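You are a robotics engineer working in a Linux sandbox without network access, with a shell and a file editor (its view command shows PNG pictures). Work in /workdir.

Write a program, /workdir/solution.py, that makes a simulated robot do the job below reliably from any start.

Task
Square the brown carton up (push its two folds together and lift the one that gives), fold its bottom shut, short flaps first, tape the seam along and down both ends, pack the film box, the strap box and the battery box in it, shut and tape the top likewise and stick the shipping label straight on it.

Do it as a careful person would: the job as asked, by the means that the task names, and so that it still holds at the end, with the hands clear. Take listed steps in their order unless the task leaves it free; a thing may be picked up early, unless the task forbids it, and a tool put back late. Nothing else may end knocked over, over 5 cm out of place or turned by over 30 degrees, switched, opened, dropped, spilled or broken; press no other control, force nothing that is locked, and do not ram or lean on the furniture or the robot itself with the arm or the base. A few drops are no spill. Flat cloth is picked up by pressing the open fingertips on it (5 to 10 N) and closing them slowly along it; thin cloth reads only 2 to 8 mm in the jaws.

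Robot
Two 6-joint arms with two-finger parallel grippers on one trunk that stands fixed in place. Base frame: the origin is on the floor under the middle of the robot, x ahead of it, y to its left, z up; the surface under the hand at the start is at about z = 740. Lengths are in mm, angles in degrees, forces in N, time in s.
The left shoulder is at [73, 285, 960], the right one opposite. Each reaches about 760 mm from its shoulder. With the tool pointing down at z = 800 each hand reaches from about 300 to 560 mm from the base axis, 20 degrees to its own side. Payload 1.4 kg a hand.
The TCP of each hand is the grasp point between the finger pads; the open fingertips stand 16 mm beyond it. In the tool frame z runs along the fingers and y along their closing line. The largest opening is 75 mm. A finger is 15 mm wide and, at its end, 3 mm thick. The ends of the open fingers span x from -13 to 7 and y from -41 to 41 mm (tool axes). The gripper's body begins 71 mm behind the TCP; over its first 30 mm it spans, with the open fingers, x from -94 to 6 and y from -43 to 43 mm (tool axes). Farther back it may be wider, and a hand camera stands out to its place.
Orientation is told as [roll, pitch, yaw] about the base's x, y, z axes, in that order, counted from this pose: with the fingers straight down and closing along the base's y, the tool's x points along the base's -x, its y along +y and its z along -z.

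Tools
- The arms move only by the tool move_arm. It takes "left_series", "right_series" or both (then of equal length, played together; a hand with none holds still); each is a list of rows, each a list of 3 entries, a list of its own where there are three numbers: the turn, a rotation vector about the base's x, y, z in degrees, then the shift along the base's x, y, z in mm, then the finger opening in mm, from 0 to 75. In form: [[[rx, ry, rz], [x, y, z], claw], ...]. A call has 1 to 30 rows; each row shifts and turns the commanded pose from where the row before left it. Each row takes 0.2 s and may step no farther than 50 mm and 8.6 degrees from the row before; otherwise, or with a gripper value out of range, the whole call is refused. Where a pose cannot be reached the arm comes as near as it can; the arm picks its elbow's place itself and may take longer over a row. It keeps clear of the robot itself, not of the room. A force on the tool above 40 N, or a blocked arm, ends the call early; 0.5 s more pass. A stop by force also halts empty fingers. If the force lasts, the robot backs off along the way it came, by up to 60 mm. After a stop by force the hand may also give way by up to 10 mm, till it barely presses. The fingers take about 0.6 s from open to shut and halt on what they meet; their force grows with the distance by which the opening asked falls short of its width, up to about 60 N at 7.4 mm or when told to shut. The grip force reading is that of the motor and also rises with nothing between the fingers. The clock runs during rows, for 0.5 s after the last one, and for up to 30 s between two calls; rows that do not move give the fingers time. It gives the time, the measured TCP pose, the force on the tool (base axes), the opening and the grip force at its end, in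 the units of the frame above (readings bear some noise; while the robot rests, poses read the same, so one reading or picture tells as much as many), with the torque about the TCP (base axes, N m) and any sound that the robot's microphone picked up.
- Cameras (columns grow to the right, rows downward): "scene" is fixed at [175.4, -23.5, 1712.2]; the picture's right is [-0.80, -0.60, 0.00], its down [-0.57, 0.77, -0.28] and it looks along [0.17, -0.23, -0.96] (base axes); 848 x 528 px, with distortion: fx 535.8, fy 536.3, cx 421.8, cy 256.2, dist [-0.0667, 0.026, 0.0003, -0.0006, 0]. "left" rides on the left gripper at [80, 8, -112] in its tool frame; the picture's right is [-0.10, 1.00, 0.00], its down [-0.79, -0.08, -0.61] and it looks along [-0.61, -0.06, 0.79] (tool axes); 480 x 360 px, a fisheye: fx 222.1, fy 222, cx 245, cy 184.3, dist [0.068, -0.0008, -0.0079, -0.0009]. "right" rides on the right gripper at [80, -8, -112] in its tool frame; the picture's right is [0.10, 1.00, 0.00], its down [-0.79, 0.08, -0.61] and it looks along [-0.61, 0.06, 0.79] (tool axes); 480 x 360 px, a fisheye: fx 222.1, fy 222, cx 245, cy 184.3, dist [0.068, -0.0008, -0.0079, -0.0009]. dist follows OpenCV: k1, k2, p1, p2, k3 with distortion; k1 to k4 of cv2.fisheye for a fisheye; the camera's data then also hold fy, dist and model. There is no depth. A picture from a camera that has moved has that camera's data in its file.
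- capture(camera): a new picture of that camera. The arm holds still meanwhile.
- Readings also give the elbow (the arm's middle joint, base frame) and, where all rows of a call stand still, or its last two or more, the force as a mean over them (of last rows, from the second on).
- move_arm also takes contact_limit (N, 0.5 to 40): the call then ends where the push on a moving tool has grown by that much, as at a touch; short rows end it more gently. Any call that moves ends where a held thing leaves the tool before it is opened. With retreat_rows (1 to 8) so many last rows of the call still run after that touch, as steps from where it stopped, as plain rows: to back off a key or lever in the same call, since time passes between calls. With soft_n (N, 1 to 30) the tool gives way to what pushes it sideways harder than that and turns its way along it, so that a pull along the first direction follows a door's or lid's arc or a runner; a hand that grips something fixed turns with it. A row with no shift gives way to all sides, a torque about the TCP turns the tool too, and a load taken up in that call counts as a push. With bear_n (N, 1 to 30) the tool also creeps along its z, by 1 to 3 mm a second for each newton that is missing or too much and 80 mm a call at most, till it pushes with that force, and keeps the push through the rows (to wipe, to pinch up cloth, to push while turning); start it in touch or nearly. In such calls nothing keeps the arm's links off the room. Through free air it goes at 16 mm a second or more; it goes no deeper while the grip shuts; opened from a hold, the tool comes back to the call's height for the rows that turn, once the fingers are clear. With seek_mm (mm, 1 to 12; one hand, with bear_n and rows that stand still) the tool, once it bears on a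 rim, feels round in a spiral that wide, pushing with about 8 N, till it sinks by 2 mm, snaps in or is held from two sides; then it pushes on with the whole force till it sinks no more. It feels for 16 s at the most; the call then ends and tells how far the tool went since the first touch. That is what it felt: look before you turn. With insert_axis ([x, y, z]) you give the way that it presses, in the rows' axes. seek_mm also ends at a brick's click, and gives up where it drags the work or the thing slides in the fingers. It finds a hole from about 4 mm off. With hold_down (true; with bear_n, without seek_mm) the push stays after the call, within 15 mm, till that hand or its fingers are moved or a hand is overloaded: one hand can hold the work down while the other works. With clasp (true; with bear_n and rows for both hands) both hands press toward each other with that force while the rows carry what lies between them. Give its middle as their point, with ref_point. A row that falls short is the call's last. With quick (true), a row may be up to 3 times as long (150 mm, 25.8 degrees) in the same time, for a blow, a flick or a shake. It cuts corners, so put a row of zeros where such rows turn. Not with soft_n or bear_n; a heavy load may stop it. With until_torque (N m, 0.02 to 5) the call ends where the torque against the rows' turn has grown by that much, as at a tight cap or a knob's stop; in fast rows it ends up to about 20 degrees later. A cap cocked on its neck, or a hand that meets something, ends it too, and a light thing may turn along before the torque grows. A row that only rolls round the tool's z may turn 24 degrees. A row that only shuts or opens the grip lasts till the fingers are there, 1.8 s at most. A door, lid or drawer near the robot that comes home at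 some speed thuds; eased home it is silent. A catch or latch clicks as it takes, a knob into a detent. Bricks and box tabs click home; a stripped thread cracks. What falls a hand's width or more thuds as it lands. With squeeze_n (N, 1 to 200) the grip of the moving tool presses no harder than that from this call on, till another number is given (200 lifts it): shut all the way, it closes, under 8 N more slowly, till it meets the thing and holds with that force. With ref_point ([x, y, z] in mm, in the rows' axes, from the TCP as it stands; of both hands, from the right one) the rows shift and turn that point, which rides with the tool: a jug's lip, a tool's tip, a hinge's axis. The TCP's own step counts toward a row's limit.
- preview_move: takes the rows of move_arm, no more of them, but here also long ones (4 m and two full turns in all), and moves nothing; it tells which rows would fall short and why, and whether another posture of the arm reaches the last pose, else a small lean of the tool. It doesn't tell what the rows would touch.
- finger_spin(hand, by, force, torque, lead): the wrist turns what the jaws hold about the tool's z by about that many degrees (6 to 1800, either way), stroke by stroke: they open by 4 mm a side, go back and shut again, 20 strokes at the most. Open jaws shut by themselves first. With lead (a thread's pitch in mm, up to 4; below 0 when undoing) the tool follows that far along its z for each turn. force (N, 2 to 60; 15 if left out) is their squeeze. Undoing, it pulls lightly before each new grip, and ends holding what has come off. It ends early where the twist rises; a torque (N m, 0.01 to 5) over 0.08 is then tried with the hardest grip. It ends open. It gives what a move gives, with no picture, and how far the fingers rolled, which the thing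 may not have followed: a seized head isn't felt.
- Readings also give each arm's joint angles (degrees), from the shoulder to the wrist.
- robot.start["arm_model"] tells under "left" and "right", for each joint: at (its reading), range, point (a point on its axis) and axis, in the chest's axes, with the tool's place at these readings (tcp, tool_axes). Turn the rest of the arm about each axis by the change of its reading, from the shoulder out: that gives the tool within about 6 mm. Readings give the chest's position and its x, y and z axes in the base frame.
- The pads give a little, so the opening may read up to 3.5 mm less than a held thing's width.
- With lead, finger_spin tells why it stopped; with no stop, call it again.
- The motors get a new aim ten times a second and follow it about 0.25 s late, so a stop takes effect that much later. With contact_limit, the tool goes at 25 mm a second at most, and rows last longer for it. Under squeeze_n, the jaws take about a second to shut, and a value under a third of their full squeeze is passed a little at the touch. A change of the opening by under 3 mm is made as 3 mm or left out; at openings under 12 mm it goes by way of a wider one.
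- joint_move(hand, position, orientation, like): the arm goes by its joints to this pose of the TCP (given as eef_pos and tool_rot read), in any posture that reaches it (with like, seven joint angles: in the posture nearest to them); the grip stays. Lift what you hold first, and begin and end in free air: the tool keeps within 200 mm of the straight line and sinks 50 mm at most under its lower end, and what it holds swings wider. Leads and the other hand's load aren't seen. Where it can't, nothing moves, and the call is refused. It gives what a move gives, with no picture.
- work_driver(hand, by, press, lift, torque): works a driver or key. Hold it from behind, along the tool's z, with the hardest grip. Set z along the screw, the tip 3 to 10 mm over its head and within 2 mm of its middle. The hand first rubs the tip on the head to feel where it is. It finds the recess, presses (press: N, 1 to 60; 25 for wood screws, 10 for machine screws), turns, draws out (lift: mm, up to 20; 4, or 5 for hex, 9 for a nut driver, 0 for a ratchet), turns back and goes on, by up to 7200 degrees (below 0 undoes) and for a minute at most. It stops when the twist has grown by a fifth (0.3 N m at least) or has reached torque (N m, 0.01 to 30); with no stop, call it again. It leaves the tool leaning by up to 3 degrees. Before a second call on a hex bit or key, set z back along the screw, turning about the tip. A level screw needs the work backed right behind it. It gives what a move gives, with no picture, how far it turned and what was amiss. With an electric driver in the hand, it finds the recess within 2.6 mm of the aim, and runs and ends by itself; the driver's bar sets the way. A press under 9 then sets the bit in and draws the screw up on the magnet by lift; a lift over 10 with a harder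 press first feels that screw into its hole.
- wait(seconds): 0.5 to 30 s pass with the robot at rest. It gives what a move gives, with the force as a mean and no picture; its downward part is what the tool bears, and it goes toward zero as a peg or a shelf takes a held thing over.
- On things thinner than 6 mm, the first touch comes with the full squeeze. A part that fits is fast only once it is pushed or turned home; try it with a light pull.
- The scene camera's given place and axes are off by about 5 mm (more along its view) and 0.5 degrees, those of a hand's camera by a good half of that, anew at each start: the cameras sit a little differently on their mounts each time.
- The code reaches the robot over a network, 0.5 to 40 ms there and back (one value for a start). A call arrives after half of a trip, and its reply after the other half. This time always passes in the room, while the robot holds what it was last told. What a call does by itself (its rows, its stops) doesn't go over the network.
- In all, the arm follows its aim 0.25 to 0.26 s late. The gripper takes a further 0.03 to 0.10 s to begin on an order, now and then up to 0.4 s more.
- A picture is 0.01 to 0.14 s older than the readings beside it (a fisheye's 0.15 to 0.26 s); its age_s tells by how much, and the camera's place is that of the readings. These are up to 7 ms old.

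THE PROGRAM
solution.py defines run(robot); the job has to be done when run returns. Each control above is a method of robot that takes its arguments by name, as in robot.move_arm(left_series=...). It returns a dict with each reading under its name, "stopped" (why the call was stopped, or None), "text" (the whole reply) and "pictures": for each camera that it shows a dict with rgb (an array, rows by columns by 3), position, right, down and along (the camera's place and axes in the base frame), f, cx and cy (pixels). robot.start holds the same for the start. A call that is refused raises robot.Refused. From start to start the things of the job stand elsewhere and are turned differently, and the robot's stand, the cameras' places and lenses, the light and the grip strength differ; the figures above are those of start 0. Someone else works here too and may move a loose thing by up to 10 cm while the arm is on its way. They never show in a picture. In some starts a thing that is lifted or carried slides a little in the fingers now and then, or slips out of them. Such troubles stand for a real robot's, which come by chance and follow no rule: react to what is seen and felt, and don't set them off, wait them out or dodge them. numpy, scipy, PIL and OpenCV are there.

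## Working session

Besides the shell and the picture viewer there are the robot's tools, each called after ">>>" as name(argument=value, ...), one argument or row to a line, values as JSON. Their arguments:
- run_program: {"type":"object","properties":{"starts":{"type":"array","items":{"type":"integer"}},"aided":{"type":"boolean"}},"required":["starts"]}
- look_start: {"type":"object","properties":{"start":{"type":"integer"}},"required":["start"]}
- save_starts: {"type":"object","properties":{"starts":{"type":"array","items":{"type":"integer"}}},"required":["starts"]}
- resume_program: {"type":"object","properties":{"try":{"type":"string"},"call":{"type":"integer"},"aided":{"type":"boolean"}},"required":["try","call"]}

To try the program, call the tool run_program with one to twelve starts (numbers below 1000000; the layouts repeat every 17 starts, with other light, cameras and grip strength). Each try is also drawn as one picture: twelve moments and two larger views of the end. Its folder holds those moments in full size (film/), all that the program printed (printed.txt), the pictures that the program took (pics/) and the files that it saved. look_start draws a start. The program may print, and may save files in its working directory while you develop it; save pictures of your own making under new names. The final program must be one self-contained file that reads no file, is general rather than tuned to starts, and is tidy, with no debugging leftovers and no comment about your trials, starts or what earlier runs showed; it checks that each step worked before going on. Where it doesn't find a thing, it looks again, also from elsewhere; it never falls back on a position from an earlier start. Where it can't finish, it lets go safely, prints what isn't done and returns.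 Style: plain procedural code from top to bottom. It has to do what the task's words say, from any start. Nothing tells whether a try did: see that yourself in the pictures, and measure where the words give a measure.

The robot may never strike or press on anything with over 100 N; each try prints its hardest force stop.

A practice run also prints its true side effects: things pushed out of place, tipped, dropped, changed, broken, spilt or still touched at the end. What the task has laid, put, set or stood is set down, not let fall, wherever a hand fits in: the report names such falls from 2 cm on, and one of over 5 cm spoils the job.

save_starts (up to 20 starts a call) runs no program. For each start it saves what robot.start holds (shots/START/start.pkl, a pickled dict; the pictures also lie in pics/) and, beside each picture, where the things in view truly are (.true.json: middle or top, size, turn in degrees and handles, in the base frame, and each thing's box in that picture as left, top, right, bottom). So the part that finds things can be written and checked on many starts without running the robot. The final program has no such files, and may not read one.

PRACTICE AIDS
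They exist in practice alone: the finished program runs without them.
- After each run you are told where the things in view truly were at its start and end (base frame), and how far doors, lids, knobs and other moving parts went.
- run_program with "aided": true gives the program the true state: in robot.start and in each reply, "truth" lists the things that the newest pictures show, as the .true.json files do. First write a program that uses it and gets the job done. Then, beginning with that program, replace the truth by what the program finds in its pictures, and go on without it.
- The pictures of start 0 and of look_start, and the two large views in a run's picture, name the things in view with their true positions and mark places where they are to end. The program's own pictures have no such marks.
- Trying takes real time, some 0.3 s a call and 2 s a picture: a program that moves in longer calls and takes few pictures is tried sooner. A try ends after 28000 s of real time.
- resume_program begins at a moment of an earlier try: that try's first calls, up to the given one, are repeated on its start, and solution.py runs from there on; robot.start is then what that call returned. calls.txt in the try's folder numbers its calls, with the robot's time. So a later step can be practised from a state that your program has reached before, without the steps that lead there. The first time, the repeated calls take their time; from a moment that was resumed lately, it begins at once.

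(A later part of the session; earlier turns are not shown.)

```bash
cd /workdir; ls; ls w; wc -l w/*.py
```

```text
pics
runs
shots
solution.py
start0
w
M.pkl
__pycache__
a.png
b.png
clear.py
core.py
core_old.py
dev.py
dry.py
err.pkl
kin.py
last.sh
laststart.pkl
lay.py
lib.py
mont.py
prev.pkl
prev2.pkl
see.py
sol_tape1.py
sol_tape_ok.py
st
st.py
st2
stages.py
starts
stiff.pkl
t1.py
t10.py
t11.py
t12.py
t13.py
t14.py
t15.py
t16.py
t17.py
t18.py
t19.py
t2.py
t20.py
t21.py
t22.py
t23.py
t24.py
t25.py
t26.py
t27.py
t28.py
t29.py
t3.py
t4.py
t5.py
t6.py
t7.py
t8.py
t9.py
tv.py
vt.py
zoom.py
    20 w/clear.py
   287 w/core.py
   274 w/core_old.py
    53 w/dev.py
    24 w/dry.py
    29 w/kin.py
    11 w/lay.py
   233 w/lib.py
    13 w/mont.py
   250 w/see.py
    16 w/sol_tape1.py
    38 w/sol_tape_ok.py
   234 w/st.py
   141 w/stages.py
    16 w/t1.py
    18 w/t10.py
    12 w/t11.py
    21 w/t12.py
    16 w/t13.py
    16 w/t14.py
    15 w/t15.py
     9 w/t16.py
    30 w/t17.py
    24 w/t18.py
    14 w/t19.py
    16 w/t2.py
    14 w/t20.py
    16 w/t21.py
    21 w/t22.py
    46 w/t23.py
    11 w/t24.py
    44 w/t25.py
    58 w/t26.py
    15 w/t27.py
    32 w/t28.py
    16 w/t29.py
    12 w/t3.py
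    23 w/t4.py
    28 w/t5.py
    13 w/t6.py
    20 w/t7.py
    14 w/t8.py
    19 w/t9.py
    11 w/tv.py
    21 w/vt.py
    12 w/zoom.py
  2276 total
```

```bash
cd /workdir; cat w/core.py
```

```text
import cv2
import numpy as np
from scipy.spatial.transform import Rotation


class State:
    """What the program knows about the robot and the job."""


S = State()
HANDS = ('left', 'right')
SIDE = {'left': 1, 'right': -1}
TABLE = 740.0


# ------------------------------------------------------------------ geometry
def vec(*a):
    return np.array(a, float)


def unit(v):
    return np.asarray(v, float) / np.linalg.norm(v)


def sin(a):
    return np.sin(np.radians(a))


def cos(a):
    return np.cos(np.radians(a))


def atan(y, x):
    return np.degrees(np.arctan2(y, x))


def turned(v):
    return Rotation.from_rotvec(np.radians(v)).as_matrix()


def turn_of(R):
    return np.degrees(Rotation.from_matrix(R).as_rotvec())


def Rx(a):
    return np.array([[1, 0, 0], [0, cos(a), -sin(a)], [0, sin(a), cos(a)]])


def Ry(a):
    return np.array([[cos(a), 0, sin(a)], [0, 1, 0], [-sin(a), 0, cos(a)]])


def Rz(a):
    return np.array([[cos(a), -sin(a), 0], [sin(a), cos(a), 0], [0, 0, 1]])


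UP = vec(0, 0, 1)
DOWN = np.diag([-1.0, 1, -1])


def rpy(roll, pitch, yaw=0):
    return Rz(yaw) @ Ry(pitch) @ Rx(roll) @ DOWN


def frame(z, x=None, y=None):
    z = unit(z)
    x = np.cross(y, z) if x is None else np.asarray(x, float)
    x = unit(x - z * (x @ z))
    return np.array([x, np.cross(z, x), z]).T


# ------------------------------------------------------------------ the arms
Q_LOW = vec(-148, -88, 2, -88, 2, -118)
Q_HIGH = vec(173, 118, 175, 88, 178, 118)
WRIST = vec(44, 0, 166.3)
UPPER, FORE, BEND = 264.0, np.hypot(245, 60), atan(60, 245)
FLANGE = np.array([[0, 0, 1.0], [0, 1, 0], [-1, 0, 0]])
STIFFNESS = vec(80, 80, 80, 10, 10, 10)
FRICTION = vec(0.36, 1.2, 1.05, 1.05, 1.05, 1.05)
FLEX = 0.35


def arm_model(h, errors=np.zeros(12)):
    """An arm's place, its tilt and its joints' zeros, given how these differ from the drawing."""
    return vec(60, 300 * SIDE[h], 960) + errors[:3], turned(errors[3:6]), errors[6:12]


DRAWING = {h: arm_model(h) for h in HANDS}


def links(h, q, arm=None):
    """Points on the six joints' axes, those axes, and the tool's pose."""
    base, tilt, zeros = arm or S.arm[h]
    s, q = -SIDE[h], q + zeros
    Z = tilt @ Rz(s * q[0])
    shoulder = base + Z @ vec(20, 0, 0)
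    elbow = shoulder + Z @ Ry(q[1]) @ vec(0, 0, UPPER)
    knuckle = elbow + Z @ Ry(q[1] + q[2] - 90) @ vec(245, 0, 60)
    R4 = Z @ Ry(q[1] + q[2] - 90 + q[3])
    wrist = knuckle + 74 * R4[:, 0]
    R = R4 @ Rz(SIDE[h] * (q[4] - 90)) @ Rx(s * q[5]) @ FLANGE
    points = np.array([base, shoulder, elbow, knuckle, wrist, wrist])
    axes = np.array([s * Z[:, 2], Z[:, 1], Z[:, 1], Z[:, 1], SIDE[h] * R4[:, 2], s * R[:, 2]])
    return points, axes, wrist + R @ WRIST, R


def fk(h, q, arm=None):
    return links(h, q, arm)[2:]


def ik(h, p, R):
    """Joint angles for a pose, and how many degrees they keep from their ends."""
    base, tilt, zeros = S.arm[h]
    s = -SIDE[h]
    W = (p - R @ WRIST - base) @ tilt
    a = atan(W[1], W[0])
    local = Rz(-a) @ tilt.T @ R
    d = local[:, 2]
    side = np.degrees(np.arcsin(np.clip(d[1], -1, 1)))
    dip = (atan(-d[2], d[0]) + 120) % 360 - 120
    u, v = np.hypot(W[0], W[1]) - 20 - 74 * cos(dip), W[2] + 74 * sin(dip)
    D = np.hypot(u, v)
    inner = np.degrees(np.arccos(np.clip((UPPER ** 2 + FORE ** 2 - D * D) / (2 * UPPER * FORE), -1, 1)))
    lift = np.degrees(np.arccos(np.clip((UPPER ** 2 + D * D - FORE ** 2) / (2 * UPPER * D), -1, 1)))
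    q2, q3 = atan(u, v) - lift, 180 - inner + BEND
    M = (Ry(dip) @ Rz(side)).T @ local @ FLANGE.T
    q = vec(s * a, q2, q3, dip - (q2 + q3 - 90), 90 + SIDE[h] * side, s * atan(M[2, 1], M[1, 1])) - zeros
    return q, min((q - Q_LOW).min(), (Q_HIGH - q).min(), (UPPER + FORE - D) * 0.8)


def margin(h, way):
    return ik(h, way[0], way[1])[1]


def azimuth(h, p):
    return atan(p[1] - 300 * SIDE[h], p[0] - 60)


def eased(h, way):
    """The waypoint, with the fingers leaning outward as far as its reach asks."""
    axis = Rz(azimuth(h, way[0])) @ vec(0, -1, 0)
    leaning = [(way[0], turned(axis * a) @ way[1], *way[2:]) for a in range(0, 60, 4)]
    return next((w for w in leaning if margin(h, w) > 4), max(leaning, key=lambda w: margin(h, w)))


def give(h, q, wrench):
    """How far the soft joints yield (degrees) while the tool exerts a wrench about its TCP."""
    points, axes, p, R = links(h, q)
    moments = np.cross((p - points) / 1000, wrench[:3]) + wrench[3:]
    return np.degrees((axes * moments).sum(1) / STIFFNESS)


def read_pose(h):
    return np.array(S.reply[h + '_eef_pos']), rpy(*S.reply[h + '_tool_rot'])


def pose(h):
    return fk(h, joints(h))


def joints(h):
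    return np.array(S.reply[h + '_joint angles'])[[0, 1, 3, 4, 5, 6]]


def width(h):
    return S.reply[h + '_width']


def at(p, R, point=(0, 0, 0), push=(0, 0, 0), claw=None):
    """A waypoint: the tool's point (tool axes) is at p and pushes with that force."""
    arm, push = R @ vec(*point), vec(*push)
    return vec(*p) - arm + FLEX * push, R, np.r_[push, np.cross(arm / 1000, push)], claw


def tip(p, R, push=(0, 0, 0), claw=None, side=0):
    """A waypoint for the fingertips, or with side for one of them."""
    return at(p, R, (0, side, 16), push, claw)


def start_arms(robot):
    S.robot, S.reply, S.arm = robot, robot.start, dict(DRAWING)
    S.sent, S.aim, S.drag, S.claw, S.load, S.last = {}, {}, {}, {}, {}, {}
    for h in HANDS:
        S.claw[h], S.load[h] = float(np.clip(width(h), 0, 75)), None
        take_reading(h)


def take_reading(h):
    S.sent[h], S.aim[h] = read_pose(h), (*pose(h), np.zeros(6), None)
    S.drag[h], S.last[h] = np.zeros(6), joints(h)


def command(h, q, wrench):
    """The pose to ask for, so that the arm comes to q against its load and its joints' friction."""
    if S.load[h] is not None:
        weight, centre = S.load[h]
        wrench = wrench + np.r_[weight * UP, np.cross(fk(h, q)[1] @ centre / 1000, weight * UP)]
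    q = q + give(h, q, wrench)
    S.drag[h] = np.clip(S.drag[h] + (q - S.last[h]) * 5, -1, 1)
    S.last[h] = q
    q = q + S.drag[h] * FRICTION
    q[2] = max(q[2], BEND + 6)
    return fk(h, np.clip(q, Q_LOW + 0.5, Q_HIGH - 0.5), DRAWING[h])


def rows_needed(a, b, speed, turn):
    far = max(np.linalg.norm(b[0] - a[0]) / speed, np.linalg.norm(turn_of(b[1] @ a[1].T)) / turn)
    return max(1, int(np.ceil(far - 1e-6)))


def between(a, b, t):
    return a[0] + (b[0] - a[0]) * t, turned(turn_of(b[1] @ a[1].T) * t) @ a[1]


def move(speed=30, turn=6, rest=0, swing=False, options={}, **ways):
    """Takes each hand through its waypoints, in straight lines or (swing) by its joints.
    Speed and turn are per row. Tells whether the hands got through."""
    ways = {h: [w] if isinstance(w, tuple) else list(w) for h, w in ways.items()}
    rows = {h: [] for h in ways}
    sent = dict(S.sent)
    for k in range(max(map(len, ways.values()))):
        goal = {h: w[min(k, len(w) - 1)] for h, w in ways.items()}
        ends = {h: (ik(h, *S.aim[h][:2])[0], ik(h, *goal[h][:2])[0]) for h in ways}
        n = max(rows_needed(S.aim[h], goal[h], speed, turn) for h in ways)
        if swing:
            n = max([n] + [int(abs(b - a).max() / turn) for a, b in ends.values()])
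        for h in ways:
            S.claw[h] = S.claw[h] if goal[h][3] is None else float(goal[h][3])
            if margin(h, goal[h]) < -1: print('UNREACH', h, goal[h][0].round(), ends[h][1].round())  # DEV
        for t in np.arange(1, n + 1) / n:
            step = {}
            for h in ways:
                a, b = ends[h]
                q = a + (b - a) * t if swing else ik(h, *between(S.aim[h], goal[h], t))[0]
                step[h] = command(h, q, S.aim[h][2] + (goal[h][2] - S.aim[h][2]) * t)
            parts = max(rows_needed(sent[h], step[h], 48, 8.3) for h in ways)
            for h in ways:
                rows[h] += [(*between(sent[h], step[h], (i + 1) / parts), S.claw[h]) for i in range(parts)]
            sent.update(step)
        S.aim.update(goal)
    for h in ways:
        rows[h] += rows[h][-1:] * rest
    return play(rows, options)


def play(rows, options):
    for first in range(0, max(map(len, rows.values())), 30):
        series = {}
        for h in rows:
            series[h + '_series'] = []
            for p, R, claw in rows[h][first:first + 30]:
                q, Q = S.sent[h]
                series[h + '_series'].append([turn_of(R @ Q.T).tolist(), (p - q).tolist(), claw])
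                S.sent[h] = (p, R)
        S.reply = S.robot.move_arm(**series, **options)
        if S.reply['stopped'] or 'out of reach' in S.reply['text']:
            print('STOP', S.reply['stopped'] or [l for l in S.reply['text'].split('\n') if 'out of reach' in l])  # DEV
            for h in rows:
                take_reading(h)
            S.hook()  # DEV
            return False
        S.hook()  # DEV
    return True


def raised(h, way, height=1010):
    return eased(h, (vec(*way[0][:2], max(way[0][2], height)), way[1], np.zeros(6), None))


def travel(speed=20, height=1010, **ways):
    """Up, across above everything on the table, and down to the waypoint."""
    low = {h: raised(h, S.aim[h], height) for h in ways if S.aim[h][0][2] < height - 5}
    high = {h: (*raised(h, w, height)[:3], w[3]) for h, w in ways.items()}
    return ((not low or move(speed=35, **low)) and move(speed=45, turn=8, swing=True, **high)
            and (all(w[0][2] >= height for w in ways.values()) or move(speed=speed, **ways)))


def grip(rest=2, options={}, **claws):
    return move(rest=rest, options=options, **{h: (*S.aim[h][:3], c) for h, c in claws.items()})


def shifted(h, d, claw=None):
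    return S.aim[h][0] + d, S.aim[h][1], np.zeros(6), claw


def wait(seconds):
    S.reply = S.robot.wait(seconds=seconds)
```

```bash
cd /workdir; cat w/see.py
```

```text
from core import *  # DEV


# ------------------------------------------------------------------ cameras
def project(pic, P):
    x, y, z = np.moveaxis((P - pic['position']) @ pic['axes'], -1, 0)
    k = pic['dist']
    if pic['model'] == 'fisheye':
        r = np.hypot(x, y) + 1e-9
        t = np.minimum(np.arctan2(r, z), 1.5)
        u, v = np.array([x, y]) * t * np.polyval([*k[3::-1], 1], t * t) / r
    else:
        x, y = np.array([x, y]) / np.maximum(z, 1)
        r2 = x * x + y * y
        s = 1 + r2 * (k[0] + r2 * (k[1] + r2 * k[4]))
        u = x * s + 2 * k[2] * x * y + k[3] * (r2 + 2 * x * x)
        v = y * s + 2 * k[3] * x * y + k[2] * (r2 + 2 * y * y)
    return np.stack([pic['f'] * u + pic['cx'], pic['fy'] * v + pic['cy']], -1)


def placed(pic, errors):
    """The picture with its camera's place, corrected by the errors of the camera and its arm."""
    camera = pic['camera']
    p, R = (0, np.eye(3)) if camera == 'scene' else fk(camera, pic['joints'], arm_model(camera, errors[6:]))
    return dict(pic, position=p + R @ (pic['place'] + errors[:3]), axes=R @ turned(errors[3:6]) @ pic['turn'])


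def take(camera):
    """A new picture. Its tones are redness, blueness and lightness, counted from the table's."""
    S.reply = S.robot.capture(camera=camera)
    pic = dict(S.reply['pictures'][camera], camera=camera)
    pic['place'], pic['turn'] = np.array(pic['position']), np.array([pic['right'], pic['down'], pic['along']]).T
    if camera != 'scene':
        p, R = read_pose(camera)
        pic.update(place=(pic['place'] - p) @ R, turn=R.T @ pic['turn'], joints=joints(camera))
    r, g, b = np.log(cv2.GaussianBlur(pic['rgb'].astype(np.float32), (0, 0), 0.7) + 4).transpose(2, 0, 1)
    tones = np.dstack([r - g, b - g, g])
    teal = (abs(r - g + 0.4) < 0.22) & (abs(b - g) < 0.18) & (g > 4)
    if teal.mean() > 0.04 or camera not in S.teal:
        S.teal[camera] = np.median(tones[teal], axis=0) if teal.any() else vec(-0.34, -0.02, 4.8)
    pic['tones'] = (tones - S.teal[camera]).astype(np.float32)
    S.keep(pic)  # DEV
    return placed(pic, S.errors[camera])


def sample(image, uv):
    return cv2.remap(image, uv.astype(np.float32), None, cv2.INTER_LINEAR, borderValue=(9, 9, 9))


COLOURS = {'table': ((-0.25, 0.16), (-0.09, 0.12), (-1.3, 0.6)),
           'floor': ((0.33, 0.55), (-0.2, 0.1), (-1.3, 0.6)),
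           'brown': ((0.44, 0.8), (-0.58, -0.2), (-1.6, 0.6)),
           'green': ((-1.2, 0.2), (-0.7, -0.13), (-1.6, 0.6)),
           'blue': ((-1.2, 0.22), (0.17, 1.2), (-1.8, 0.6)),
           'cream': ((0.27, 0.5), (-0.19, 0.02), (-0.6, 1.2)),
           'white': ((0.22, 0.48), (-0.1, 0.12), (0.1, 1.2)),
           'dark': ((0.1, 0.48), (-0.1, 0.25), (-3, -0.35)),
           'orange': ((0.66, 1.1), (-1.6, -0.58), (-1.8, 0.6)),
           'red': ((1.12, 3), (-0.5, 0.2), (-2.5, 0.3))}


def coloured(tones, colour):
    low, high = np.array(COLOURS[colour]).T
    return ((tones > low) & (tones < high)).all(-1).astype(np.float32)


# ------------------------------------------------------------------ finding things
def block(x, y, z):
    return np.array([(a, b, c) for a in x for b in y for c in z], float)


def drum(x, y, radius, z):
    return np.array([(x + radius * cos(a), y + radius * sin(a), c) for a in range(0, 360, 20) for c in z])


def frame_of(place, z=0):
    """Turns coordinates of a thing at place (x, y, yaw) into those of the base."""
    return lambda *p: vec(place[0], place[1], z) + np.squeeze(np.array(p, float)) @ Rz(place[2]).T


def plan_view(pic, centre, half, step):
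    """The picture as it lies on the level plane through centre, with x down the rows."""
    grid = np.arange(-(half // step), half // step + 1) * step
    P = centre + np.dstack([*np.meshgrid(grid, grid, indexing='ij'), np.zeros((len(grid),) * 2)])
    return dict(tones=sample(pic['tones'], project(pic, P)), points=P, eye=pic['position'], step=step)


def paint(view, shape, place):
    """Which of a shape's layers each pixel of the view would show, 0 for none."""
    eye, corner = view['eye'], view['points'][0, 0]
    image = np.zeros(view['tones'].shape[:2], np.uint8)
    for number, (colour, solids) in enumerate(shape, 1):
        for solid in solids:
            rays = frame_of(place)(solid) - eye
            P = eye + rays * ((corner[2] - eye[2]) / np.minimum(rays[:, 2:], -5))
            outline = cv2.convexHull(((P - corner)[:, 1::-1] / view['step'] * 16).astype(np.int32))
            cv2.fillConvexPoly(image, outline, number, shift=4)
    return image


def evidence(view, shape):
    """For each layer of a shape, how far each pixel speaks for it or against it."""
    table = coloured(view['tones'], 'table')
    return [coloured(view['tones'], colour) - table for colour, solids in shape]


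def extent(shape):
    P = np.vstack([solid for colour, solids in shape for solid in solids])
    return (P[:, 2].min() + P[:, 2].max()) / 2, np.hypot(P[:, 0], P[:, 1]).max()


def search(pic, shape, near, reach, turn):
    """The rough place, within reach and turn of near, that suits a shape standing free on the table."""
    z, radius = extent(shape)
    half = radius * 1.3 + 40
    view, small = [plan_view(pic, vec(*near[:2], z), h, 4) for h in (half + reach, half)]
    inside = evidence(view, shape)
    around = coloured(view['tones'], 'table') - coloured(view['tones'], shape[0][0])
    best, rim = [], len(small['tones']) // 2
    for yaw in near[2] + np.arange(-turn, turn + 1, 6):
        image = paint(small, shape, (*near[:2], yaw))
        ring = cv2.dilate(image, np.ones((9, 9))).astype(bool) & ~cv2.dilate(image, np.ones((3, 3))).astype(bool)
        pairs = [(w, image == number) for number, w in enumerate(inside, 1)] + [(0.7 * around, ring)]
        score = sum(cv2.matchTemplate(w, np.float32(mask / (mask.sum() + 1)), cv2.TM_CCORR) for w, mask in pairs)
        i, j = np.unravel_index(score.argmax(), score.shape)
        best.append((score.max(), *view['points'][i + rim, j + rim, :2], yaw))
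    return np.array(max(best)[1:])


def fit(pic, shape, place):
    """The best place near the given one, the share of the shape that has its colours there,
    and the share that shows bare table instead."""
    z, radius = extent(shape)
    view = plan_view(pic, vec(*place[:2], z), radius * 1.5 + 50, 1 + radius // 120 * 0.5)
    weights = evidence(view, shape)

    def shown(p):
        image = paint(view, shape, p)
        return np.concatenate([w[image == number] for number, w in enumerate(weights, 1)])

    ways = [np.array(w) * (1, 1, 60 / radius) for w in np.vstack([np.eye(3), -np.eye(3)])]
    score = shown(place).sum()
    for step in (8, 4, 2, 1):
        for _ in range(12):
            better, p = max(((shown(place + step * w).sum(), place + step * w) for w in ways), key=lambda t: t[0])
            if better <= score:
                break
            score, place = better, p
    return place, np.mean(shown(place) > 0), np.mean(shown(place) < 0)


def locate(pic, shape, near, reach=110, turn=30):
    return fit(pic, shape, search(pic, shape, near, reach, turn))


BOXES = {'film box': ('green', vec(114, 56, 38)), 'strap box': ('cream', vec(100, 50, 40)),
         'battery box': ('blue', vec(76, 48, 30))}
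SHAPES = {name: [(colour, [block(*np.outer(size[:2], (-0.5, 0.5)), (TABLE, TABLE + size[2]))])]
          for name, (colour, size) in BOXES.items()}
SHAPES['flat carton'] = [('brown', [block((-125, 125), (-183, 183), (745, 751))])]
SHAPES['tape gun'] = [('orange', [drum(37, 8, 54, (745, 793))]),
                      ('red', [drum(37, 8, 35, (796,)), block((-150, -26), (-29, -5), (754, 784))])]
SHAPES['label'] = [('dark', [block((-34, 85), (-60, 60), (TABLE, 813))]),
                   ('white', [block((-57, 57), (-38, 38), (815,))])]


# ------------------------------------------------------------------ calibration
SPREAD = {'scene': [6] * 3 + [0.5] * 3, 'landmarks': [50, 50, 10] + [20] * 4}
SPREAD['left'] = SPREAD['right'] = [2.5] * 3 + [0.3] * 3 + [9, 9, 5, 0.7, 0.7, 0.1] + [1, 1, 1, 2.5, 2, 4]


def landmarks(marks):
    """Points on the edges of the flat carton and of the table, and the edges' outward normals."""
    carton = [(x, s * (185 if abs(x) < 50 else 182), 750 - 2.5 * s, 0, s, 0)
              for x in (-110, -90, -70, -30, -10, 10, 30, 70, 90, 110) for s in (1, -1)]
    carton += [(s * 126, y, 752.5, s, 0, 0) for y in range(-175, 25, 12) for s in (1, -1)]
    carton += [(s * 124, y, 747, s, 0, 0) for y in range(50, 180, 20) for s in (1, -1)]
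    carton = np.array(carton, float)
    near, far, right, left = marks[3:]
    table = [(x, y, TABLE, s, 0, 0) for x, s in ((near, -1), (far, 1)) for y in np.linspace(right + 30, left - 30, 40)]
    table += [(x, y, TABLE, 0, s, 0) for y, s in ((right, -1), (left, 1)) for x in np.linspace(near + 30, far - 30, 24)]
    both = np.vstack([np.c_[frame_of(marks)(carton[:, :3]), carton[:, 3:] @ Rz(marks[2]).T], table])
    return both[:, :3], both[:, 3:], np.arange(len(both)) < len(carton)


def edges(pic, marks, reach):
    """Looks across each landmark for its edge: which were found, where, and the way across."""
    P, normal, of_carton = landmarks(marks)
    uv = project(pic, P)
    across = (project(pic, P + np.cross(normal, UP)) - uv)[:, ::-1] * (1, -1)
    across *= np.sign(((project(pic, P + normal) - uv) * across).sum(1, keepdims=True))
    across /= np.linalg.norm(across, axis=1, keepdims=True) + 1e-9
    steps = np.arange(-reach - 4, reach + 4.1, 0.5)
    lines = uv[:, None] + steps[:, None] * across[:, None]
    tones, rgb = sample(pic['tones'], lines), sample(pic['rgb'].astype(np.float32), lines)
    brown, table, floor = [coloured(tones, colour) for colour in ('brown', 'table', 'floor')]

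    def ahead(a, n):
        return np.roll(a, -n, 1)

    fits = np.where(of_carton[:, None], ahead(brown, -5) * ahead(brown, -8) * (1 - ahead(brown, 5)) * ahead(table, 8),
                    ahead(table, -5) * ahead(table, -8) * ahead(floor, 5) * ahead(floor, 8))
    signal = np.where(of_carton[:, None], rgb[..., 0], rgb[..., 1] - rgb[..., 0])
    drop = ahead(signal, -2) - ahead(signal, 2)
    best = (drop * fits)[:, 8:-8].argmax(1) + 8
    rows, around = np.arange(len(P))[:, None], best[:, None] + np.arange(-3, 4)
    weight = np.maximum(drop[rows, around] - 0.3 * drop[rows, best[:, None]], 1e-9)
    offset = (weight * steps[around]).sum(1) / weight.sum(1)
    found = (drop * fits)[rows[:, 0], best] > 10
    return found, (uv + across * offset[:, None])[found], across[found]


def calibrate(pics, marks):
    """Finds the errors of arms and cameras with which all pictures agree about the landmarks.
    Returns the landmarks and the pixels by which they still disagree."""
    cuts = np.cumsum([len(s) for s in SPREAD.values()])[:-1]
    spread = np.concatenate(list(SPREAD.values()))

    def parts(x):
        errors = dict(zip(SPREAD, np.split(x * spread, cuts)))
        return errors, marks + errors['landmarks']

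    def misses(x, seen):
        errors, now = parts(x)
        P = landmarks(now)[0]
        return np.concatenate([((project(placed(pic, errors[pic['camera']]), P[found]) - uv) * across).sum(1)
                               for pic, (found, uv, across) in zip(pics, seen)])

    x = np.zeros(len(spread))
    for reach in (40, 30, 20, 12, 8, 5, 3, 3):
        errors, now = parts(x)
        seen = [edges(placed(pic, errors[pic['camera']]), now, reach) for pic in pics]
        miss = misses(x, seen)
        slope = np.array([misses(x + d, seen) - miss for d in np.eye(len(x)) * 0.01]).T / 0.01
        step = np.zeros(len(x))
        for _ in range(8):
            weighted = slope.T * (0.5 / (1 + ((miss + slope @ step) / (0.2 * reach)) ** 2))
            step = -np.linalg.solve(weighted @ slope + np.eye(len(x)), weighted @ miss + x)
        x += step
    S.errors, now = parts(x)
    S.arm = {h: arm_model(h, S.errors[h][6:]) for h in HANDS}
    return now, np.median(abs(miss)), [found.sum() for found, uv, across in seen]


def table_edges(pic):
    """Its near, far, right and left edge, as far as the picture shows the table."""
    view = plan_view(pic, vec(550, -200, TABLE), 900, 4)
    table = cv2.morphologyEx(coloured(view['tones'], 'table'), cv2.MORPH_OPEN, np.ones((5, 5)))
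    P = view['points'][table > 0]
    return np.r_[np.percentile(P[:, 0], (0.2, 99.8)), np.percentile(P[:, 1], (0.2, 99.8))]
```

```bash
cd /workdir; cat w/stages.py
```

```text
from lib import *
PARK=dict(left=(A(300,200,980),rpy2R([0,-20,0])),right=(A(300,-450,980),rpy2R([0,-20,0])))
def flatpose():
    t=G.truth['brown carton inside'];Z=Rz(t['yaw']+90);return A(*t['top'][:2],740)+Z@A(45,0,0),Z
def drag(c,Z,c2):
    R=Z@rpy2R([0,-5,0])
    goj(right=tip(c+Z@A(0,-75,60),R),left=PARK['left'],claws=dict(right=75))
    go(v=15,right=tip(c+Z@A(0,-75,-8),R),hold=2)
    R=rpy2R([0,-5,0])
    go(v=15,w=3,right=tip(c2+A(0,-75,-3),R),hold=2)
    go(v=20,right=tip(c2+A(0,-75,60),R))
def square(c,Z,top=145):
    W=lambda x,y,z: c+Z@A(x,y,z)
    RL=Z@rpy2R([-20,-15,0]);RR=Z@rpy2R([7,-15,0])
    goj(left=tip(W(0,130,60),RL),right=tip(W(0,-280,60),RR),claws=dict(left=0,right=0))
    go(v=15,left=tip(W(0,126,-12),RL),right=tip(W(0,-276,-8),RR),hold=2)
    def both(a,F,d=0,tl=-20,tr=7,v=6,up=10,pic=False):
        r=np.radians(a);RL=Z@rpy2R([tl,-15,0]);RR=Z@rpy2R([tr,-15-a/10,0]);Fy,Fz=F*np.cos(np.radians(d)),F*np.sin(np.radians(d))
        go(v=v,w=3,left=push('left',*tip(W(0,113-Fy*.35,1),RL),Z@A(0,-Fy,-8)),right=push('right',*tip(W(0,-113-150*np.cos(r)+Fy*.35,150*np.sin(r)-4+up),RR),Z@A(0,Fy,-Fz)),hold=1)
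        if pic: show('left');show('right');shot(f'a{a}');ang()
    both(2,5,up=0);both(2,26,v=12,up=0);both(10,26,4);both(20,16,10,v=10);both(30,12,18);both(45,8,28,-22,5);both(60,6,38,-28,0);both(75,5,45,-36,-5,up=5);both(95,4,45,-38,-10,up=0)
    for a in (75,55,35): both(a,0,0,-36,0,v=12,up=0)
    shift('right',[0,-30,10]);snap();ang()
    def notch(a,ro,dz,dy=0):
        r=np.radians(a);R=Z@rpy2R([ro,-15,0]);e=R[:,1];d=50*e[2]
        L=W(0,-114-150*np.cos(r)+min(d/np.tan(r),10)+dy,8+150*np.sin(r)-d+dz)
        return tip(L+25*e,R)
    go(right=notch(40,35,25,-30),claws=dict(right=50),hold=1)
    go(v=10,right=[notch(40,35,5,-20),notch(45,35,8,10),notch(60,32,12,15),notch(75,30,12,15),notch(90,30,3,15),notch(102,28,-10,10)],hold=1);show('right');snap();ang()
    go(v=10,left=tip(W(-30,200,100),Z@rpy2R([-40,-15,0])))
    go(left=tip(W(-80,330,150),Z@rpy2R([-20,-15,0])));snap();ang()
    go(v=8,right=[notch(115,25,-12,5),notch(130,20,-12)],hold=1);show('right');snap();ang()
    go(v=8,right=[notch(135,15,-20)],hold=1);show('right');snap();ang();G.robot.wait(seconds=20)
    go(v=10,right=[notch(130,15,5),notch(115,15,10,-5),notch(100,15,15,-10),notch(80,25,25,-25)],hold=2)
    shift('right',[0,-30,40]);snap();ang()
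def flapR(Z,phi,a=20):
    F=Z@Ry(phi);return frame(F@Rz(a)@A(1,0,0),y=F@A(0,0,1))
def stand(c,Z,c2,p0=35,p1=80):
    """c: footprint centre of the lying tube, c2: where it is to stand"""
    hg=c+Z@A(-51,0,156);at=lambda hg,Z,phi,m=None:(hg-Z@Ry(phi if m is None else m)@A(54,0,0),flapR(Z,phi))
    p,R=at(hg,Z,p0,0)
    goj(right=(p-60*R[:,2]+A(0,0,20),R),claws=dict(right=75))
    go(v=15,right=(p+A(0,0,-5),R),hold=1);show('right')
    for w,m,dz in ((40,5,0),(24,15,5),(14,25,8),(0,35,12)): go(right=at(hg+A(0,0,dz),Z,p0,m),claws=dict(right=w),hold=1)
    grip(right=0);show('right');ang()
    E=c2+A(-79,0,0);I3=np.eye(3)
    hinge=lambda al: E+Ry(al)@A(-177,0,156)
    go(v=15,w=4,right=[at(hg+A(0,0,70),Z,55),at(hinge(68)+A(0,0,25),I3,p1)],hold=2);show('right');snap();ang()
    go(v=10,right=[at(hinge(al)+A(0,0,-10),I3,p1) for al in (69,78,88)],hold=2);show('right');snap();ang()
    grip(right=40);shift('right',-70*G.cmd['right'][1][:,2]);goj(**PARK);shot('stood');ang();walls()
def walls():
    T=G.truth;l,r=T.get('brown carton left wall'),T.get('brown carton right wall')
    print('walls',[(n[13:],T[n]['centre']) for n in T if 'wall' in n or n=='brown carton'])
    if l and r:
        l,r=A(*l['centre']),A(*r['centre']);d=l-r;d*=np.sign(d[1])
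        return (l+r)/2,Rz(np.degrees(np.arctan2(-d[0],d[1])))
def claspR(h,Z,a,beta=55):
    s=SIDE[h];return Z@Ry(a)@frame(A(0,-s*np.cos(np.radians(beta)),-np.sin(np.radians(beta))),x=[-1,0,0])
def clasp(c,Z,a,out=0,F=0):
    T={}
    for h in H:
        s=SIDE[h];b,a0=G.cl[h];p,R=tip(c+Z@A(0,s*(116+out-.35*F),0),claspR(h,Z,a0+a,b))
        T[h]=push(h,p,R,Z@A(0,-s*F,0)) if F else (p,R)
    return T
def quarter(c,Z,c2,span=84,F=7):
    """c, c2: centre of the end walls before and after"""
    n=8;path=[(c,Z,0)]
    for k in range(1,n+1):
        p=c+(c2-c)*k/n;Zk=rv(rvec(Z)*(1-k/n));an=np.radians(span*k/n)
        p[2]=max(p[2],740+(126*np.sin(an)+79*np.cos(an) if c[2]<840 else 126*np.cos(an)+79*np.sin(an)))+(25 if k<n else 10)
        path.append((p,Zk,span*k/n))
    G.cl={}
    for h in H:
        m,b,a0=max((min(ik(h,*tip(p+Zk@A(0,SIDE[h]*116,0),claspR(h,Zk,a0+a,b)))[1] for p,Zk,a in path[::2]),b,a0) for b in (45,50,55,60) for a0 in range(-76,-50,2))
        G.cl[h]=(b,a0);print(h,m,b,a0)
    goj(**clasp(c+A(0,0,130),Z,15,50),claws=dict(left=0,right=0))
    go(v=20,**clasp(c+A(0,0,-5),Z,0,30));go(v=8,**clasp(c+A(0,0,-5),Z,0,0,F),hold=2);show('left');show('right');shot('clasp')
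    for k in range(1,n+1):
        go(v=15,w=4,**clasp(*path[k],0,F))
        if k in(4,8): show('left');show('right');shot('turn');walls();ang()
    go(v=6,**clasp(c2+A(0,0,-10),np.eye(3),span,0,F),hold=1);show('left');show('right')
    go(v=8,**clasp(c2+A(0,0,-5),np.eye(3),span,25),hold=1)
    go(v=20,**clasp(c2+A(0,0,30),np.eye(3),span-30,70));shot('stood');ang();walls()

def leanR(h,Z,ro=35,pi=-20): return Z@rpy2R([-SIDE[h]*ro,pi,0])
def foldshort(c,Z,zh):
    """c footprint centre, zh height of the long flaps' hinges"""
    W=lambda x,y,z: c+Z@A(x,y,0)+A(0,0,z-c[2])
    def T(a,r=58,off=6,dz=0,ro=25):
        s,co=np.sin(np.radians(a)),np.cos(np.radians(a))
        return {h:tip(W(0,SIDE[h]*(110-r*s+off*co),zh-4+r*co+off*s+dz),leanR(h,Z,ro)) for h in H}
    goj(**T(-25,100),claws=dict(left=0,right=0))
    go(v=15,**T(-20,62,dz=-8))
    for a in (0,25,50,70,90): go(v=10,**T(a,dz=-8))
    go(v=10,**T(110,55,dz=-15));go(v=10,**T(60,65,dz=5))
    def Q(y,z): return {h:tip(W(-14,SIDE[h]*(110-y),zh+z),leanR(h,Z,8)) for h in H}
    go(**Q(10,40),claws=dict(left=48,right=48),hold=2)
    go(v=10,**Q(10,-40-18),hold=1);show('left');show('right');snap();ang()
    go(**Q(3,-40-18),claws=dict(left=13,right=13),hold=5);G.robot.wait(seconds=5);show('left');show('right');shot('short');ang()
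    go(**Q(10,-40-18),claws=dict(left=48,right=48),hold=1)
    go(v=12,**Q(10,40));go(v=15,**T(0,110),claws=dict(left=0,right=0));shot('short2');ang()
def foldlong(c,Z,zh,wait=10):
    W=lambda x,y,z: c+Z@A(x,y,0)+A(0,0,z-c[2])
    def T(a,r=55,dz=0):
        s,co=np.sin(np.radians(a)),np.cos(np.radians(a))
        return {h:tip(W(-SIDE[h]*(77-r*s+10*co),SIDE[h]*12,zh+r*co+4*s+dz),leanR(h,Z,38,-25)) for h in H}
    go(v=20,**T(-10,120))
    go(v=15,**T(-20,62,dz=-8));shot('long0')
    for a in (0,20,40,60,75,90): go(v=8,**T(a,dz=-12))
    show('left');show('right');shot('long');ang();G.robot.wait(seconds=wait)
    go(v=10,**T(60,55,10));go(v=15,**T(20,110));shot('long2');ang();walls()

# ---------------- tape gun
def gripR(yaw,al):
    u=Rz(yaw)@A(1,0,0);return frame(A(0,0,-1)*np.cos(np.radians(al))+u*np.sin(np.radians(al)),x=u)
def takegun(g,al=30,ug=-60):
    p=A(g[0],g[1],769)+Rz(10)@A(ug,-17,0)
    d=next(d for d in range(0,40) if min(ik('right',p+A(0,0,k),gripR(10+d,al))[1] for k in (0,70))>1.5)
    R=gripR(10+d,al);print('turn',d);G.mem['gun']=dict(p=p,R=R,al=al,ug=138-ug)
    goj(right=(p+A(0,0,110),R),claws=dict(right=75))
    go(v=15,right=(p+A(0,0,-10),R),hold=1);settle('right',p,R,1);show('right')
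    grip(4,right=0);grip(3,right=0);show('right')
    go(v=15,right=(p+A(0,0,130),R),hold=1);show('right')
def gun(P,t,psi):
    m=G.mem['gun'];up=A(0,0,1);s,c=np.sin(np.radians(psi)),np.cos(np.radians(psi))
    u=-(c*t+s*up);v=-s*t+c*up;w=np.cross(u,v);al=np.radians(m['al'])
    return P-m['ug']*u+31*v,frame(-w*np.cos(al)+u*np.sin(al),x=u)
def roller():
    m=G.mem['gun'];p,R=pose('right');al=np.radians(m['al'])
    u=R@A(np.cos(al),0,np.sin(al));w=R@A(np.sin(al),0,-np.cos(al));v=np.cross(w,u)
    return p+m['ug']*u-31*v,np.degrees(np.arctan2(-u[2],v[2]))
def gunF(P,t,psi,F=(0,0,0),flex=True):
    """command that puts the roller at P, bears the gun's weight and presses with F"""
    P=np.array(P,float);p,R=gun(P,t,psi);q,m=ik('right',p,R);F=np.array(F,float)
    if m<0: print('gun unreach',P,psi,q)
    s,c=np.sin(np.radians(psi)),np.cos(np.radians(psi));up=A(0,0,1);u=-(c*t+s*up);v=-s*t+c*up
    W=A(0,0,5.);cm=P-120*u+45*v
    wr=np.r_[F+W,(np.cross(P-p,F)+np.cross(cm-p,W))/1000]
    return fk('right',q+np.degrees(jac('right',q).T@wr/KP)*(1.3 if flex else 1))
def showgun(tag=''):
    P,ps=roller();print(tag,'roller',I(P),'psi',round(ps),'F',I(force('right')),'T',G.r['right_torque'],'w',G.r['right_width'],G.r['stopped'] or '')
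```

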